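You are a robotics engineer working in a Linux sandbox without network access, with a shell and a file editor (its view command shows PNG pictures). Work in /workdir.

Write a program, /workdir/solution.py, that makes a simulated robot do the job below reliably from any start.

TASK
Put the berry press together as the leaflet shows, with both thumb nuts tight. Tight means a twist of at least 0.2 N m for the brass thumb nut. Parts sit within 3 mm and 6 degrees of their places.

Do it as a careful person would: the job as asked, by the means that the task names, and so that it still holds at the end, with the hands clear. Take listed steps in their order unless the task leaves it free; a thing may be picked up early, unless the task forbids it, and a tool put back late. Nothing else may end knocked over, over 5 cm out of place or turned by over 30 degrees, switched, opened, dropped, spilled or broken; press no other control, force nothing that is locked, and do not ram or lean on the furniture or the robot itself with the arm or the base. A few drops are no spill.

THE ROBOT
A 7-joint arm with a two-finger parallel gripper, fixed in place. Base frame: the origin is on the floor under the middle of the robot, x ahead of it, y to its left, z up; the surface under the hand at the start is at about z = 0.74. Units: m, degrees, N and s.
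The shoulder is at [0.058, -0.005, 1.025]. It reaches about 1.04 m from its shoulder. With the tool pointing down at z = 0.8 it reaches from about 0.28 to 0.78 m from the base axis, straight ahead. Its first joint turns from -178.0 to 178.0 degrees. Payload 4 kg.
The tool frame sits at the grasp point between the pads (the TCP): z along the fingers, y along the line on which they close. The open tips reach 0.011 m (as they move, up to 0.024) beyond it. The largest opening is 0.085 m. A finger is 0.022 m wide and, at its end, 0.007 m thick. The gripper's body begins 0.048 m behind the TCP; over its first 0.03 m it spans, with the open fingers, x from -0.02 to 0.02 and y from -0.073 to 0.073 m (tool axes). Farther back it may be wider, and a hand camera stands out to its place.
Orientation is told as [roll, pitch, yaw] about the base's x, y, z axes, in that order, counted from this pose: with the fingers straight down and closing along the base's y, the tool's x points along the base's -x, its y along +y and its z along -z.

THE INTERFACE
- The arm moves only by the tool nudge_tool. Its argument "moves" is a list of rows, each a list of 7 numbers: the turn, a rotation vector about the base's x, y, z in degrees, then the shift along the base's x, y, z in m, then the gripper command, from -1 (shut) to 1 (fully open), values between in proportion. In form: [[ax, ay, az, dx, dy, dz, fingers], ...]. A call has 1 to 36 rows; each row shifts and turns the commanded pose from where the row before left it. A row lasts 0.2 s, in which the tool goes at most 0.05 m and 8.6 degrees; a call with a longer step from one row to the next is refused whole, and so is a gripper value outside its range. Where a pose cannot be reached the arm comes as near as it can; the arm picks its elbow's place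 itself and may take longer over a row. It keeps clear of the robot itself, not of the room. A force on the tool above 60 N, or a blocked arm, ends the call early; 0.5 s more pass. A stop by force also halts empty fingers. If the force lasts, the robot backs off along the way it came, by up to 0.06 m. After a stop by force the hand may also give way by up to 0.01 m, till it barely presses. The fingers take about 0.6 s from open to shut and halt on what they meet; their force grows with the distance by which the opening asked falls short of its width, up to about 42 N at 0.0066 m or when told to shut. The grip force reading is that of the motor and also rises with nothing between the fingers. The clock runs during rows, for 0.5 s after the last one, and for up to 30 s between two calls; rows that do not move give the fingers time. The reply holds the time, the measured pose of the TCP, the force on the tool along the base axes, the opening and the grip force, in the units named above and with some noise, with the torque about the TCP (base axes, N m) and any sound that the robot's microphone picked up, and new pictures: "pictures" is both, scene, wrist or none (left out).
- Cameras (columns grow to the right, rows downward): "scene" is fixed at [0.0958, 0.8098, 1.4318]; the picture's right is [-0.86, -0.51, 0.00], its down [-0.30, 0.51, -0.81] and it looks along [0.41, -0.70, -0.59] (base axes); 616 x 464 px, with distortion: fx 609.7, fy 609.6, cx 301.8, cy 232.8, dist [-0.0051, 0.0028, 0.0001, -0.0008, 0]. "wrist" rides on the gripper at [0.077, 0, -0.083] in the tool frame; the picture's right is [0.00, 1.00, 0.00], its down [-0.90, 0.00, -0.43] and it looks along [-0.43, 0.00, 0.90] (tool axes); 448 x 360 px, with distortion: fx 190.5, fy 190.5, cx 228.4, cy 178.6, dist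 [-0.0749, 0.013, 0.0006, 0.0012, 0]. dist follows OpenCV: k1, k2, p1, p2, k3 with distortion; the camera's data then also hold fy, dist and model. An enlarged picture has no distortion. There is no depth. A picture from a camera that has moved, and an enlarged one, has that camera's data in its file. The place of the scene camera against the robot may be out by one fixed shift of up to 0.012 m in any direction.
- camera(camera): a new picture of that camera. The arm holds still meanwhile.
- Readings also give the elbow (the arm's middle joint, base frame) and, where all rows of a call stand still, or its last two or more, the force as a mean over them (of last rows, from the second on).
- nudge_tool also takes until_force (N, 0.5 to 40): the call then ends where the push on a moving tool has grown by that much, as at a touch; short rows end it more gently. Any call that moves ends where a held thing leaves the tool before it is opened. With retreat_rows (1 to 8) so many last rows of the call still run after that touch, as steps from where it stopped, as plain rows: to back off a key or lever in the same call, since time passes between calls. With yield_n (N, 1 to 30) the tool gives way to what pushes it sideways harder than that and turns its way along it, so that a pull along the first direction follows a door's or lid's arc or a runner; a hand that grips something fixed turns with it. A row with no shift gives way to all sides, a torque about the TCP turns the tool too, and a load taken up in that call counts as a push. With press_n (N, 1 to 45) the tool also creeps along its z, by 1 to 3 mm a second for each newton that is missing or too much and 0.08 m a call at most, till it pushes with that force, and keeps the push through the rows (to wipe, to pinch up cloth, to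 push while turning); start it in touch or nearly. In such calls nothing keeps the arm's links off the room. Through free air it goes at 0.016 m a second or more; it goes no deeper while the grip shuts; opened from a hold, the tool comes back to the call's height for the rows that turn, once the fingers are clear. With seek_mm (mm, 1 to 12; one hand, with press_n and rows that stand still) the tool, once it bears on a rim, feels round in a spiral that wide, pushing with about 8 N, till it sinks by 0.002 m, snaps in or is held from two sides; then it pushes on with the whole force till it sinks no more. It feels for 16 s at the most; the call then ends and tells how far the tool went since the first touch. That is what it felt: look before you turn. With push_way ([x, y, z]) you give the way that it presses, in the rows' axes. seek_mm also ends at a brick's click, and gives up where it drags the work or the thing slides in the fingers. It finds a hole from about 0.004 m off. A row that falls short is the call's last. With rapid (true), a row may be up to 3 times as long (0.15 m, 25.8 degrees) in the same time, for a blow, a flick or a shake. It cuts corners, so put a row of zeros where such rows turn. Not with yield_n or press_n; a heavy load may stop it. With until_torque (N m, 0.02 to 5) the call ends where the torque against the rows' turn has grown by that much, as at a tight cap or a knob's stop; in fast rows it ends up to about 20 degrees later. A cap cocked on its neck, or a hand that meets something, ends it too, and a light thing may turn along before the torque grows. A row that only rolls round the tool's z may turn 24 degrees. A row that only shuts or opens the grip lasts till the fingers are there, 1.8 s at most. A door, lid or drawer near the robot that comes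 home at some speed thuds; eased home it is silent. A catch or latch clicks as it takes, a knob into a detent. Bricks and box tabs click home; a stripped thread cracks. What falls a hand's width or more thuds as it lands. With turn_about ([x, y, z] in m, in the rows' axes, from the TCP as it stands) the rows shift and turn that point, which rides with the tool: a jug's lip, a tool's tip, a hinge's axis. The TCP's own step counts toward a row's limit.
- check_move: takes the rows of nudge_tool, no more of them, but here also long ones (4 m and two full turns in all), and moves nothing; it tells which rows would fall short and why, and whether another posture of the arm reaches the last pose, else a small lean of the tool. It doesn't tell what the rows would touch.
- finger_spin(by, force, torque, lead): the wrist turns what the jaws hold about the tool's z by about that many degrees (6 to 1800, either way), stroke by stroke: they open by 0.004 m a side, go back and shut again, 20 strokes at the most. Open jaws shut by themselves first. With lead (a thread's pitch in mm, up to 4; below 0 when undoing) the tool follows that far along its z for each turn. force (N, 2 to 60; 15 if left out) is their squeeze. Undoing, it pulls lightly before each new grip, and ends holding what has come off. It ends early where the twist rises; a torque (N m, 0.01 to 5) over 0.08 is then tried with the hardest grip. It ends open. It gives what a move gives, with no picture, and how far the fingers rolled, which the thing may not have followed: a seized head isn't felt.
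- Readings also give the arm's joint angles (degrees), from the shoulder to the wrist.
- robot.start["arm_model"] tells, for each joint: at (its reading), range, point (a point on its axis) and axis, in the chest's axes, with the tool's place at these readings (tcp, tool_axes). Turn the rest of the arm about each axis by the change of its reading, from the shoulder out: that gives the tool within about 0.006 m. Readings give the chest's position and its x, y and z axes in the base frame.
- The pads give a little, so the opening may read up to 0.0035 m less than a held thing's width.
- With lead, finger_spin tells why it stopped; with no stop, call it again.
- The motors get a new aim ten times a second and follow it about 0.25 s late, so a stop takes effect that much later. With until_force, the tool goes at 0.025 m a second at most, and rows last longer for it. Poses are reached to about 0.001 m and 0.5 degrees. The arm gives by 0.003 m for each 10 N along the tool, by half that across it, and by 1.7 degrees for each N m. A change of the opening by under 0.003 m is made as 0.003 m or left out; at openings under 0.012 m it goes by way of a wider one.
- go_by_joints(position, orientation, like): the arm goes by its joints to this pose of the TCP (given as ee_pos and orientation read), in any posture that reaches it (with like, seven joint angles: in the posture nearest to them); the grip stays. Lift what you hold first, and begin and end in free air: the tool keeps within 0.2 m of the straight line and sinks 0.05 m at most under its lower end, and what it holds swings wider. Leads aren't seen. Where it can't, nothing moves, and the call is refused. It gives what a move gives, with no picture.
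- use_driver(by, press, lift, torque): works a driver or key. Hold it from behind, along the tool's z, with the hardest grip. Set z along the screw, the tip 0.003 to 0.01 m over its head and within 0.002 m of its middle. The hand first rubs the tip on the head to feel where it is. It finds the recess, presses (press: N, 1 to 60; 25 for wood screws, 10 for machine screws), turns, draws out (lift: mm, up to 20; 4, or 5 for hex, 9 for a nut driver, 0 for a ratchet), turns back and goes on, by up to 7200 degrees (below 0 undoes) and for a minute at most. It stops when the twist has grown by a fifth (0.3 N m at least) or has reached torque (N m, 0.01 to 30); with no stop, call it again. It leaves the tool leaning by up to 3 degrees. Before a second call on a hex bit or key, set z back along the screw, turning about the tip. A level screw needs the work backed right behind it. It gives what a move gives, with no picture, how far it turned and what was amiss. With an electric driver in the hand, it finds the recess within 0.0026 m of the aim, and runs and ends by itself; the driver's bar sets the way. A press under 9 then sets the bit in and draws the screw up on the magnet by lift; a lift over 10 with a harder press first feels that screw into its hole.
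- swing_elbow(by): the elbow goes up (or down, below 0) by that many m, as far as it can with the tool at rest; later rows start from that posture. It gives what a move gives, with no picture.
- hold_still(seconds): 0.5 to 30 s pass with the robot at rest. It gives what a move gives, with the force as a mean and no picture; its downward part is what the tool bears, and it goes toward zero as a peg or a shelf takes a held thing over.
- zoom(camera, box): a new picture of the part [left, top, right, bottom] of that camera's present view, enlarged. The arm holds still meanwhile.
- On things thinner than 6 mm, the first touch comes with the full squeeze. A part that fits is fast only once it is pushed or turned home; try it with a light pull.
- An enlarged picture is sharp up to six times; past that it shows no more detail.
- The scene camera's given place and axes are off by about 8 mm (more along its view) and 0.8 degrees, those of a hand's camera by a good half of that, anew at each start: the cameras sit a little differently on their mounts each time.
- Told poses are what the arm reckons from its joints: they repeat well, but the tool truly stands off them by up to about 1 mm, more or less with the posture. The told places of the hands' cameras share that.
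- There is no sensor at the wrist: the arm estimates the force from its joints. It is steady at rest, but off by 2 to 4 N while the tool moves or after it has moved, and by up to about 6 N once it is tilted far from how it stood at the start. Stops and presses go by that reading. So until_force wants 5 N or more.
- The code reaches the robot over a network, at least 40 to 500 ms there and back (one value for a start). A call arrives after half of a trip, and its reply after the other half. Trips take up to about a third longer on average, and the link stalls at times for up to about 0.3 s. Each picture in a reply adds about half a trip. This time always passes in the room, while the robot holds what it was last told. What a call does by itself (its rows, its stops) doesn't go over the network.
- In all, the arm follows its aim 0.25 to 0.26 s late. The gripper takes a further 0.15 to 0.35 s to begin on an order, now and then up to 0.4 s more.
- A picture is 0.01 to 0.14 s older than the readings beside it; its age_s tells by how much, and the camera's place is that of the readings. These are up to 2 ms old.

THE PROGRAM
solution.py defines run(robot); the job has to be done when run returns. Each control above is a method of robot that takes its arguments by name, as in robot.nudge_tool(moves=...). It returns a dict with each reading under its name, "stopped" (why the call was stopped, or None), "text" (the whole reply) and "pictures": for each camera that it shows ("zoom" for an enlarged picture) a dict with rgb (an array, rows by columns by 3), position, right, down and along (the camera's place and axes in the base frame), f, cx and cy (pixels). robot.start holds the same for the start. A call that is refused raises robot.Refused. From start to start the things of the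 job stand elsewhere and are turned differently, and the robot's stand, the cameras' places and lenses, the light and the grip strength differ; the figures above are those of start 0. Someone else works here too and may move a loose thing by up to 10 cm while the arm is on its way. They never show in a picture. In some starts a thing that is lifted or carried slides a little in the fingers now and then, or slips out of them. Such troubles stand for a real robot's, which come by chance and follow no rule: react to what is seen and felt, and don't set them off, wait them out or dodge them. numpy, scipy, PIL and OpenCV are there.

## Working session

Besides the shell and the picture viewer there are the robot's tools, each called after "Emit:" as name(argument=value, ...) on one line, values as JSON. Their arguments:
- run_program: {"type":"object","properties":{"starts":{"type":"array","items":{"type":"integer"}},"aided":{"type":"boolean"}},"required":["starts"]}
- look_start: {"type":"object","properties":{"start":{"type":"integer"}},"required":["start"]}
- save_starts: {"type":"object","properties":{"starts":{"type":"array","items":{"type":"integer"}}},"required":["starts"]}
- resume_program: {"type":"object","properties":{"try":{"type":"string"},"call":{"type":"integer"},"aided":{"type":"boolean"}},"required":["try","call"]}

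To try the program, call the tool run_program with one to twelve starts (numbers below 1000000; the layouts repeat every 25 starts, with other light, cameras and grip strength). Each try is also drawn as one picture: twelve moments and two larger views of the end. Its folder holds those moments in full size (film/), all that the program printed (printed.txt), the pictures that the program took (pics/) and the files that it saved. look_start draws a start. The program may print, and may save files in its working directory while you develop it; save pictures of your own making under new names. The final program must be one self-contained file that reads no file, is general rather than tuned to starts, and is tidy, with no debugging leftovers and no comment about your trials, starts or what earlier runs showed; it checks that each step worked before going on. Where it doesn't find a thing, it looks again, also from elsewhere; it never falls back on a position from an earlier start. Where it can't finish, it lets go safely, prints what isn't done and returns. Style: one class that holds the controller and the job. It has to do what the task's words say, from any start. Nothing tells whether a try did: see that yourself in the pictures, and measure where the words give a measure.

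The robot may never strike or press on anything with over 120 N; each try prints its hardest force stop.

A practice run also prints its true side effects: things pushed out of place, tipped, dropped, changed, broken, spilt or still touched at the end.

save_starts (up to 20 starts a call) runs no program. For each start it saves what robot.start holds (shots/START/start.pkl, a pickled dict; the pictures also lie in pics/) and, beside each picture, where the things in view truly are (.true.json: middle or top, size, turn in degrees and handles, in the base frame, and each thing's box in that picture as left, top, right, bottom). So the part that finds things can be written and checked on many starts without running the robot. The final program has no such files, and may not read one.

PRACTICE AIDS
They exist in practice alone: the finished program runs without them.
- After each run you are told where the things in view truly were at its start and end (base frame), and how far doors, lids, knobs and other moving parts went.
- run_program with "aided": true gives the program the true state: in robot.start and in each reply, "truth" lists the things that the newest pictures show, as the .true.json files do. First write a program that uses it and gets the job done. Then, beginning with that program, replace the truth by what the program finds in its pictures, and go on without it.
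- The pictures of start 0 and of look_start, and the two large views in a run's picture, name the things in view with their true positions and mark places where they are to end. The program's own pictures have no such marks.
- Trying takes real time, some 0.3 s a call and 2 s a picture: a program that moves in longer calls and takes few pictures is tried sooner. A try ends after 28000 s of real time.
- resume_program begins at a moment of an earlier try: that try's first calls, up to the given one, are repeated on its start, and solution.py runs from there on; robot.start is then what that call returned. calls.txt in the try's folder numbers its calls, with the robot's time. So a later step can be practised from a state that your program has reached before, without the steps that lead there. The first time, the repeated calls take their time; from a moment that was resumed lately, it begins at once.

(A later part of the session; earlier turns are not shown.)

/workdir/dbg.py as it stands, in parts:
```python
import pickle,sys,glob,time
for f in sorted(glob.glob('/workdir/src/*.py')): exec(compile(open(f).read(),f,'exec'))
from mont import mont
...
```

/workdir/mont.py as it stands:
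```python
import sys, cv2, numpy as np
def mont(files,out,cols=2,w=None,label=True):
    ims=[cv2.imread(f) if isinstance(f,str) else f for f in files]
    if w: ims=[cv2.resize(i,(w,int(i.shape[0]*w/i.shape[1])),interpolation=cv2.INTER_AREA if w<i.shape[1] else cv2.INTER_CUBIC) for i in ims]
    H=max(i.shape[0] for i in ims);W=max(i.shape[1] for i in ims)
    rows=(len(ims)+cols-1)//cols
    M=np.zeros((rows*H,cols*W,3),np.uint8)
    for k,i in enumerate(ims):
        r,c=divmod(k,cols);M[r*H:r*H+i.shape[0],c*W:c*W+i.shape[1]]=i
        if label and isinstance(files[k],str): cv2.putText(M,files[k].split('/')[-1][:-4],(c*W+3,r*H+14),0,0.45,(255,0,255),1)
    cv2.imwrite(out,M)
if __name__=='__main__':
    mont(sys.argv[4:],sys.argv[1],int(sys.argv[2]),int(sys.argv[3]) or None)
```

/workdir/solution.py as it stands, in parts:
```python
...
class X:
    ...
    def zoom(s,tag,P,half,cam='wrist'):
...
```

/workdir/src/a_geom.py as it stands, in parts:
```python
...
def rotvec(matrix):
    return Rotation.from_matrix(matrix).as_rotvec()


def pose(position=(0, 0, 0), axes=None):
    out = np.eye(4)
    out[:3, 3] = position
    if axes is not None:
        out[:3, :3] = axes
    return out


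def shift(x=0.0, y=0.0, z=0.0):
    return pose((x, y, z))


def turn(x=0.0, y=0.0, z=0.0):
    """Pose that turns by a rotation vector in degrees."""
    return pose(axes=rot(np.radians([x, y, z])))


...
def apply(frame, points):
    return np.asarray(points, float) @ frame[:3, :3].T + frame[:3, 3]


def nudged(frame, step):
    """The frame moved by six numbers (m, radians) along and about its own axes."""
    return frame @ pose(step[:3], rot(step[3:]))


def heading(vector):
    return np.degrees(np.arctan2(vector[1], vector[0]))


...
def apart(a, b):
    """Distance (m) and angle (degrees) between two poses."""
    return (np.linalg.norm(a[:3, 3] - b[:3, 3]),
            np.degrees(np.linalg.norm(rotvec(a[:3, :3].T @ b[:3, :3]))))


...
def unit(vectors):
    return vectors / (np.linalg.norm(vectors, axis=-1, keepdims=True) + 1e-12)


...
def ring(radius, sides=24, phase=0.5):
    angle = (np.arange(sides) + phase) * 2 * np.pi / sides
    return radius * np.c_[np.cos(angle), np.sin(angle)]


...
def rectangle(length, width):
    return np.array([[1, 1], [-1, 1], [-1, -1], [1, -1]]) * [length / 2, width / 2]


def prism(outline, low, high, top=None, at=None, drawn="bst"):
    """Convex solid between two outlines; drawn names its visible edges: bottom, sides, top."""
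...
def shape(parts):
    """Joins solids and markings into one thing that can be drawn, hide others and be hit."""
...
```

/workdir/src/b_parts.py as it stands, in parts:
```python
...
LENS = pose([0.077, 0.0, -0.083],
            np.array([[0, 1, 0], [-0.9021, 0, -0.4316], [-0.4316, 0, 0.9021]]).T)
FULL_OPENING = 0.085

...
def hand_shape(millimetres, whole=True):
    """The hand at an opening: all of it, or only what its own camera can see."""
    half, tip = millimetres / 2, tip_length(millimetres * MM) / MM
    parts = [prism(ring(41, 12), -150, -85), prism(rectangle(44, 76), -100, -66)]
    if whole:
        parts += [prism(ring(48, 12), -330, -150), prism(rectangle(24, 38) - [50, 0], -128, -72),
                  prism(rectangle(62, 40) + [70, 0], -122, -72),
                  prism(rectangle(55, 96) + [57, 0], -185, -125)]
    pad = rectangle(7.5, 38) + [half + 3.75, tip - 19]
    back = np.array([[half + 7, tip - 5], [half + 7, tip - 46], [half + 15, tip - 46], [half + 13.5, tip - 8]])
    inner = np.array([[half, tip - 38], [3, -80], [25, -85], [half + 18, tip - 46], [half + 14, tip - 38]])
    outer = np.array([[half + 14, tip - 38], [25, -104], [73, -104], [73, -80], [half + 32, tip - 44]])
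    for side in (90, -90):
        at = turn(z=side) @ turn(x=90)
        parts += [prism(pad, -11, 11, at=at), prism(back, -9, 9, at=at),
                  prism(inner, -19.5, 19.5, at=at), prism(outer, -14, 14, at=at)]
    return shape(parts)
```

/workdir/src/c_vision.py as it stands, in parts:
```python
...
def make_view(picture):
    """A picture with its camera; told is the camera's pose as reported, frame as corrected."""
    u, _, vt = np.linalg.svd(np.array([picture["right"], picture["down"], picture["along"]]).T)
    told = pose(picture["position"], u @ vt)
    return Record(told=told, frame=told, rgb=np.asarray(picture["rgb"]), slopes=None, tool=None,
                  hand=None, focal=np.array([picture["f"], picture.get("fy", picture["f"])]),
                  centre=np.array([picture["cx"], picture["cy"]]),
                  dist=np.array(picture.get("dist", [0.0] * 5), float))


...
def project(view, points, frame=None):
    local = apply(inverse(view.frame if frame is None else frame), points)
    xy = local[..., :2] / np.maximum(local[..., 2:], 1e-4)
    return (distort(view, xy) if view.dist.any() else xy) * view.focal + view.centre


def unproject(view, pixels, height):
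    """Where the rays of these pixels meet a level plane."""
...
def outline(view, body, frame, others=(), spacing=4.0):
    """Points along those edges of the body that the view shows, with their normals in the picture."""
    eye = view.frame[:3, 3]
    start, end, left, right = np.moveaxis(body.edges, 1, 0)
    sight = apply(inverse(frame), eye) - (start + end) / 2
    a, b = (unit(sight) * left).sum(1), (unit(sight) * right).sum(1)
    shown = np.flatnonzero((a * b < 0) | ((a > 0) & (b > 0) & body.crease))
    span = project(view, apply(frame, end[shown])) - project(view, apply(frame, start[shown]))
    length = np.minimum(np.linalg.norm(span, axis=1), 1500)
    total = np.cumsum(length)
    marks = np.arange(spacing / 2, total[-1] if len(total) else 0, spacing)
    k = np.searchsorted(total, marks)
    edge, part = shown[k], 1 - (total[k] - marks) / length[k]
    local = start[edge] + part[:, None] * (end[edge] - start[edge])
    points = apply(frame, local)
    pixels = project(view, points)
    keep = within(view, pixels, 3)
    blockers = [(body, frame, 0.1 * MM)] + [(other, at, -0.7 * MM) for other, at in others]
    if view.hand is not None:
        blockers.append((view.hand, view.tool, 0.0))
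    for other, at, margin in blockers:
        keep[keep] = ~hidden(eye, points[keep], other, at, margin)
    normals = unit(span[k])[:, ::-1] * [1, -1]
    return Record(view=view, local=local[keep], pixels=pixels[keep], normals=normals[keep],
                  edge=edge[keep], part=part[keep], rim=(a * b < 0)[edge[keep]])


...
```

View /workdir/v/a.png

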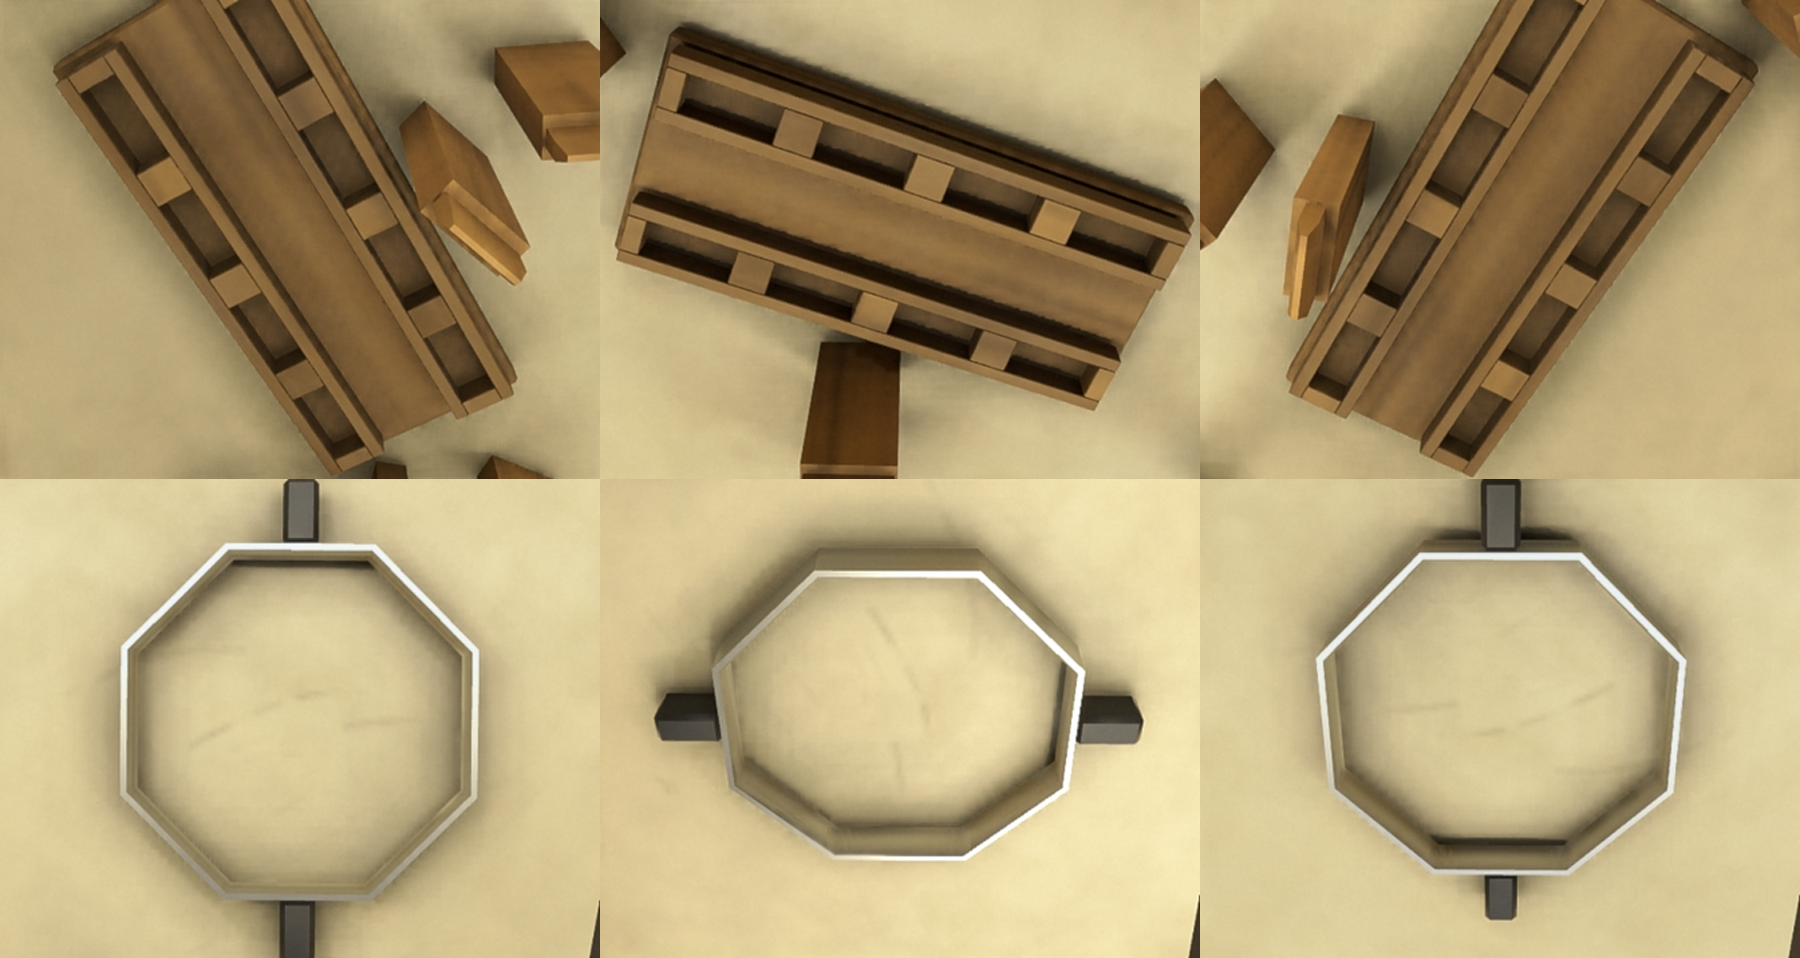

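```bash
cd /workdir && python3 - <<'E'
import re
s=open('src/b_parts.py').read()
s=s.replace("prism(rectangle(44, 76), -100, -66)","prism(rectangle(44, 76), -100, -48)")
s=s.replace("[25, -104], [73, -104], [73, -80], [half + 32, tip - 44]","[25, -98], [min(half + 52, 70), -98],\n                      [min(half + 54, 73), -72], [half + 32, tip - 44]")
open('src/b_parts.py','w').write(s)
E
cat > src/e_arm.py <<'E'
class Unfinished(Exception):
    """The job cannot go on."""


class BerryPress:
    """Drives the arm and puts the press together."""

    def __init__(self, robot):
        self.robot = robot
        model = robot.start["arm_model"]
        points = np.array(model["point"])
        self.shoulder = np.array(robot.start["chest position"]) + [*points[0, :2], points[1, 2]]
        self.links = np.linalg.norm(np.diff([points[1], points[3], points[5], model["tcp"]], axis=0), axis=1)
        self.note(robot.start)
        self.aim = self.tool
        self.opening = FULL_OPENING
        self.lens_error = np.zeros(6)
        self.table = TABLE_HEIGHT

    # ------------------------------------------------------------ the arm

    def note(self, reply):
        self.reply = reply
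        self.tool = pose(reply["ee_pos"], Rotation.from_euler(
            "xyz", reply["orientation"], degrees=True).as_matrix() @ TOOL_DOWN)
        self.joints = np.array(reply["joint angles"])
        self.width = reply["grip_width"]
        return reply

    def wrist(self, tool):
        """The wrist's centre as seen from the shoulder."""
        return tool[:3, 3] - self.links[2] * tool[:3, 2] - self.shoulder

    def overreach(self, tool):
        return np.linalg.norm(self.wrist(tool)) - (self.links[0] + self.links[1] - REACH_RESERVE)

    def posture(self, tool):
        """The joint angles for a tool pose with the elbow up."""
        wrist, (upper, fore, _) = self.wrist(tool), self.links
        span = np.linalg.norm(wrist)
        bend = np.arccos(np.clip((span ** 2 - upper ** 2 - fore ** 2) / (2 * upper * fore), -1, 1))
        slope = np.arccos(wrist[2] / span) - np.arctan2(fore * np.sin(bend), upper + fore * np.cos(bend))
        swing = np.arctan2(wrist[1], wrist[0])
        hand = (rot([0, 0, swing]) @ rot([0, slope + bend, 0])).T @ tool[:3, :3]
        return np.degrees([swing, slope, 0, bend, -np.arctan2(hand[1, 2], hand[0, 2]),
                           np.arccos(np.clip(hand[2, 2], -1, 1)), np.arctan2(hand[2, 1], hand[2, 0])])

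    def reachable(self, tool):
        if self.overreach(tool) > 1e-6:
            return False
        joints = self.posture(tool)
        return joints[3] < 138 and abs(joints[4]) < 100 and 12 < joints[5] < 112 and abs(joints[6]) < 162

    def drawn_in(self, tool):
        """The pose, brought towards the robot as far as it lies out of reach."""
        wrist = self.wrist(tool)
        limit = self.links[0] + self.links[1] - REACH_RESERVE
        excess = np.hypot(*wrist[:2]) - np.sqrt(max(limit ** 2 - wrist[2] ** 2, 0))
        return shift(*(-max(excess, 0) * unit(wrist[:2]))) @ tool

    def move(self, *goals, speed=0.2, still=0, **options):
        """Straight lines through the goals. Returns why the move was stopped, or None."""
        fingers = 2 * self.opening / FULL_OPENING - 1
        rows = []
        for goal in goals:
            distance, angle = apart(self.aim, goal)
            count = int(max(1, np.ceil(distance / (0.2 * speed)), np.ceil(angle / 8.4)))
            step = np.r_[np.degrees(rotvec(goal[:3, :3] @ self.aim[:3, :3].T)), goal[:3, 3] - self.aim[:3, 3]]
            rows += [[*(step / count).tolist(), fingers]] * count
            self.aim = goal
        rows += [[0.0] * 6 + [fingers]] * still
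        for first in range(0, len(rows), 36):
            stopped = self.note(self.robot.nudge_tool(moves=rows[first:first + 36], **options))["stopped"]
            if stopped:
                self.aim = self.tool
                return stopped
        return None

    def jump(self, goal):
        """Goes by the joints, ending with the elbow up."""
        angles = Rotation.from_matrix(goal[:3, :3] @ TOOL_DOWN).as_euler("xyz", degrees=True)
        self.note(self.robot.go_by_joints(position=goal[:3, 3].tolist(), orientation=angles.tolist(),
                                          like=self.posture(goal).tolist()))
        self.aim = self.tool if self.reply["stopped"] else goal

    def grip(self, opening):
        self.opening = float(np.clip(opening, 0, FULL_OPENING))
        self.move(still=1)

    # ------------------------------------------------------------ the camera

    def corrected(self, view):
        view.frame = nudged(view.told, self.lens_error)
        return view

    def look(self, points=None):
        """A picture of the wrist camera, enlarged to the points if there are any."""
        if points is None:
            picture = self.robot.camera(camera="wrist")["pictures"]["wrist"]
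        else:
            whole = make_view(self.robot.start["pictures"]["wrist"])
            size = np.array(whole.rgb.shape[1::-1])
            pixels = np.clip(project(whole, points, nudged(self.tool @ LENS, self.lens_error)), 0, size)
            half = size / 2 * np.clip(((np.ptp(pixels, axis=0) + 12) / size).max(), 1 / 6, 1)
            middle = np.clip((pixels.min(0) + pixels.max(0)) / 2, half, size - half)
            box = np.round(np.r_[middle - half, middle + half]).astype(int).tolist()
            picture = self.robot.zoom(camera="wrist", box=box)["pictures"]["zoom"]
        view = make_view(picture)
        view.tool, view.opening = self.tool, round(self.width / MM)
        return self.corrected(view)

    def facing(self, azimuth, twist=0.0, outward=0.0, leftward=0.0):
        """Tool axes at an azimuth: with no twist the camera is on the far side of the hand."""
        return (turn(z=azimuth) @ turn(leftward, -outward) @ turn(z=180 + twist))[:3, :3] @ TOOL_DOWN

    def overview(self, azimuths):
        """Pictures from an outer and an inner arc high over the table."""
        views = []
        for radius, height, outward, order in ((0.76, 0.40, 8, 1), (0.45, 0.36, 25, -1)):
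            for azimuth in azimuths[::order]:
                axes = self.facing(azimuth, outward=outward)
                eye = apply(turn(z=azimuth), [radius - self.shoulder[0], 0, self.table + height])
                goal = pose(eye + [*self.shoulder[:2], 0] - axes @ LENS[:3, 3], axes)
                if not views:
                    self.jump(goal)
                self.move(goal, speed=0.24, still=1)
                views.append(self.look())
        return views

    def close_views(self, centre):
        """Pictures of the pan with the hand turned and tilted in different ways."""
        azimuth = heading(centre - self.shoulder)
        views = []
        for twist, outward, leftward, offset in (
                (-140, 0, 0, (20, 50, 210)), (-60, 5, 25, (90, -40, 230)), (0, 25, 0, (-10, 0, 230)),
                (60, 5, -25, (90, 50, 230)), (140, 0, 0, (50, -50, 210))):
            axes = self.facing(azimuth, twist, outward, leftward)
            self.move(self.drawn_in(pose(centre + 0.038 * UP - axes @ offset * MM, axes)), still=1)
            views.append(self.look(apply(shift(*centre), np.c_[ring(0.075, 8), np.full(8, 0.038)])))
        return views
E
sed -i 's/^FULL_OPENING = 0.085/FULL_OPENING = 0.085\nTABLE_HEIGHT = 0.74\nREACH_RESERVE = 0.005/' src/b_parts.py
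python3 - <<'E'
s=open('/workdir/src/c_vision.py').read()
s=s.replace("slopes=None, tool=None,\n                  hand=None,","slopes=None, tool=None,\n                  opening=None,")
s=s.replace("    if view.hand is not None:\n        blockers.append((view.hand, view.tool, 0.0))","    if view.tool is not None:\n        blockers.append((hand_shape(view.opening, False), view.tool, 0.0))")
open('/workdir/src/c_vision.py','w').write(s)
s=open('/workdir/dbg.py').read()
s=s.replace("for f in sorted(glob.glob('/workdir/src/*.py')): exec(compile(open(f).read(),f,'exec'))","open('/tmp/all.py','w').write(''.join(open(f).read()+'\\n' for f in sorted(glob.glob('/workdir/src/*.py')))); exec(compile(open('/tmp/all.py').read(),'/tmp/all.py','exec'))")
open('/workdir/dbg.py','w').write(s)
E
cat > e9.py <<'E'
def run(robot):
    import pickle
    j=BerryPress(robot)
    sc=make_view(robot.start['pictures']['scene']); az=heading(unproject(sc,sc.centre,0.74)-j.shoulder)
    V=j.overview(az+np.arange(-48,49,24.))
    T={}
    T=[t for t in robot.start['truth'] if t['name']=='press pan'][0]
    c=apply(shift(*T['centre'][:2],0.74)@turn(z=T['yaw']),[0,0.0105,0])
    j.move(pose([*(0.8*c[:2]),1.05],j.facing(heading(c-j.shoulder),-100)))
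    C=j.close_views(c)
    print(round(az),j.joints,j.posture(j.tool).round())
    pickle.dump(dict(V=V,C=C,az=az),open('views.pkl','wb'))
E
cat src/*.py e9.py > solution.py; python3 -c "import solution"
```

```text
(no output)
```

Emit:
run_program(starts=[6], aided=true)

```text
start 6: the program ran to its end; ended at 46 s after 32 calls; force stops 0; side effects: none; picture: runs/013_start6/film.png
truly, at the start (base frame, m): press pan middle [0.589, -0.08, 0.824], turned 8.0 degrees; oak stave middle [0.611, 0.314, 0.79], turned 57.0 degrees; oak stave middle [0.479, 0.245, 0.79], turned -137.0 degrees; oak stave middle [0.426, 0.283, 0.79], turned -33.0 degrees; oak stave middle [0.538, 0.3, 0.79], turned 173.0 degrees; oak stave middle [0.695, 0.084, 0.79], turned -7.0 degrees; oak stave middle [0.481, 0.13, 0.79], turned -136.0 degrees; oak stave middle [0.428, 0.127, 0.79], turned -147.0 degrees; oak stave middle [0.436, -0.003, 0.79], turned -123.0 degrees; steel hoop middle [0.458, -0.312, 0.748], turned -135.0 degrees; wooden plunger middle [0.716, 0.161, 0.791], turned 80.0 degrees; crossbar middle [0.707, -0.47, 0.769], turned -130.0 degrees; brass thumb nut middle [0.636, -0.237, 0.747], turned 143.0 degrees; brass thumb nut middle [0.699, -0.222, 0.747], turned 73.0 degrees; stave stand middle [0.55, 0.179, 0.752], turned -90.0 degrees
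truly, at the end (base frame, m): press pan middle [0.589, -0.08, 0.824], turned 8.0 degrees; oak stave middle [0.611, 0.314, 0.79], turned 57.0 degrees; oak stave middle [0.479, 0.245, 0.79], turned -137.0 degrees; oak stave middle [0.426, 0.283, 0.79], turned -33.0 degrees; oak stave middle [0.538, 0.3, 0.79], turned 173.0 degrees; oak stave middle [0.695, 0.084, 0.79], turned -7.0 degrees; oak stave middle [0.481, 0.13, 0.79], turned -136.0 degrees; oak stave middle [0.428, 0.127, 0.79], turned -147.0 degrees; oak stave middle [0.436, -0.003, 0.79], turned -123.0 degrees; steel hoop middle [0.458, -0.312, 0.748], turned -135.0 degrees; wooden plunger middle [0.716, 0.161, 0.791], turned 80.0 degrees; crossbar middle [0.707, -0.47, 0.769], turned -130.0 degrees; brass thumb nut middle [0.636, -0.237, 0.747], turned 143.0 degrees; brass thumb nut middle [0.699, -0.222, 0.747], turned 73.0 degrees; press leaflet middle [0.908, -0.061, 0.873], turned -96.0 degrees; stave stand middle [0.55, 0.179, 0.752], turned -90.0 degrees
0 [-25.2  52.  -52.5  50.5  38.4  91.3 119.7] [ -7.  44.   0.  52.  -0.  85. 139.]
```

```bash
cd /workdir && cat runs/013_start6/calls.txt | tr '\n' ';'; cat > t2.py <<'E'
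import pickle,sys,glob
from mont import mont
D=pickle.load(open(glob.glob(f'runs/{sys.argv[1]}*/views.pkl')[0],'rb'))
mont([v.rgb[...,::-1] for v in D['V']+D['C']],'v/a.png',5,390)
E
python3 t2.py 013
```

```text
1 9.8 s go_by_joints;2 10.8 s nudge_tool;3 10.8 s camera;4 13.0 s nudge_tool;5 13.1 s camera;6 15.1 s nudge_tool;7 15.2 s camera;8 17.4 s nudge_tool;9 17.5 s camera;10 19.6 s nudge_tool;11 19.7 s camera;12 22.0 s nudge_tool;13 22.1 s camera;14 23.7 s nudge_tool;15 23.8 s camera;16 25.4 s nudge_tool;17 25.5 s camera;18 27.1 s nudge_tool;19 27.2 s camera;20 28.8 s nudge_tool;21 28.9 s camera;22 32.2 s nudge_tool;23 34.0 s nudge_tool;24 34.1 s zoom;25 37.1 s nudge_tool;26 37.1 s zoom;27 39.8 s nudge_tool;28 39.8 s zoom;29 42.5 s nudge_tool;30 42.5 s zoom;31 46.2 s nudge_tool;32 46.3 s zoom;
```

View /workdir/v/a.png

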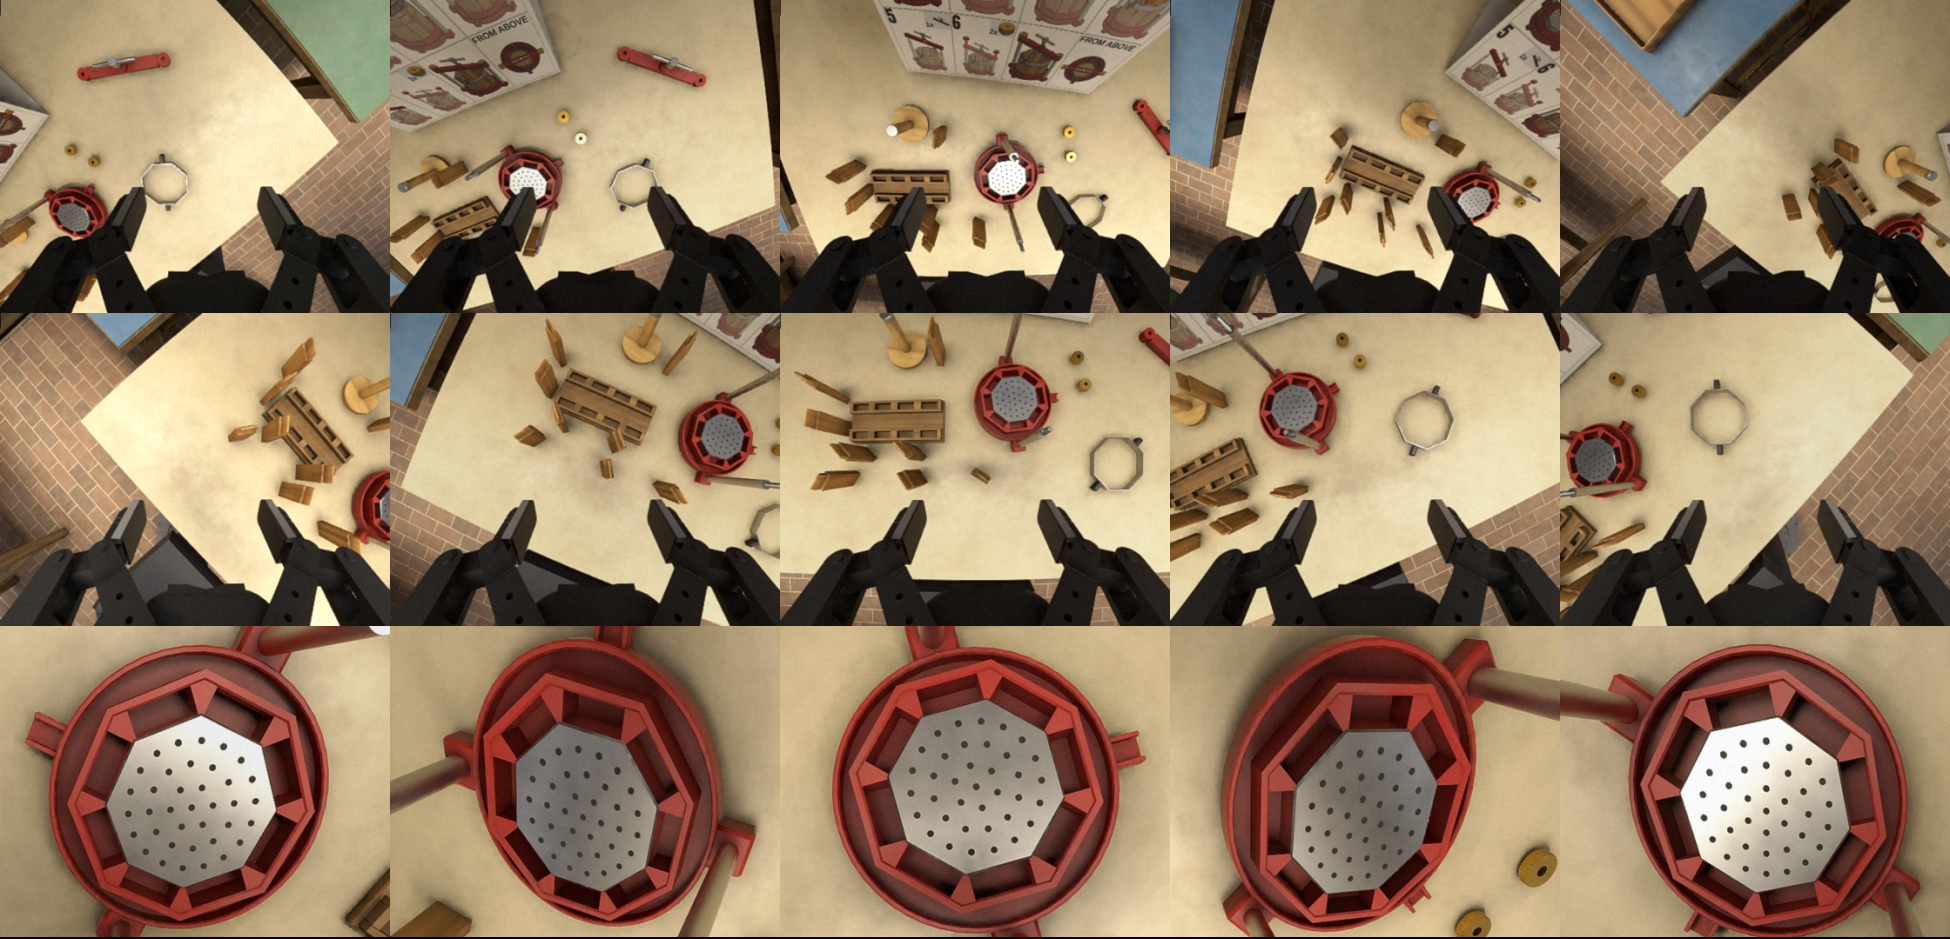

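```bash
cd /workdir && sed -i 's/((0.76, 0.40, 8, 1), (0.45, 0.36, 25, -1))/((0.75, 0.40, 8, 1), (0.47, 0.36, 30, -1))/' src/e_arm.py && sed -i 's/np.arange(-48,49,24.)/np.arange(-42,43,21.)/; /print(round/d' e9.py && cat src/*.py e9.py > solution.py
```

```text
(no output)
```

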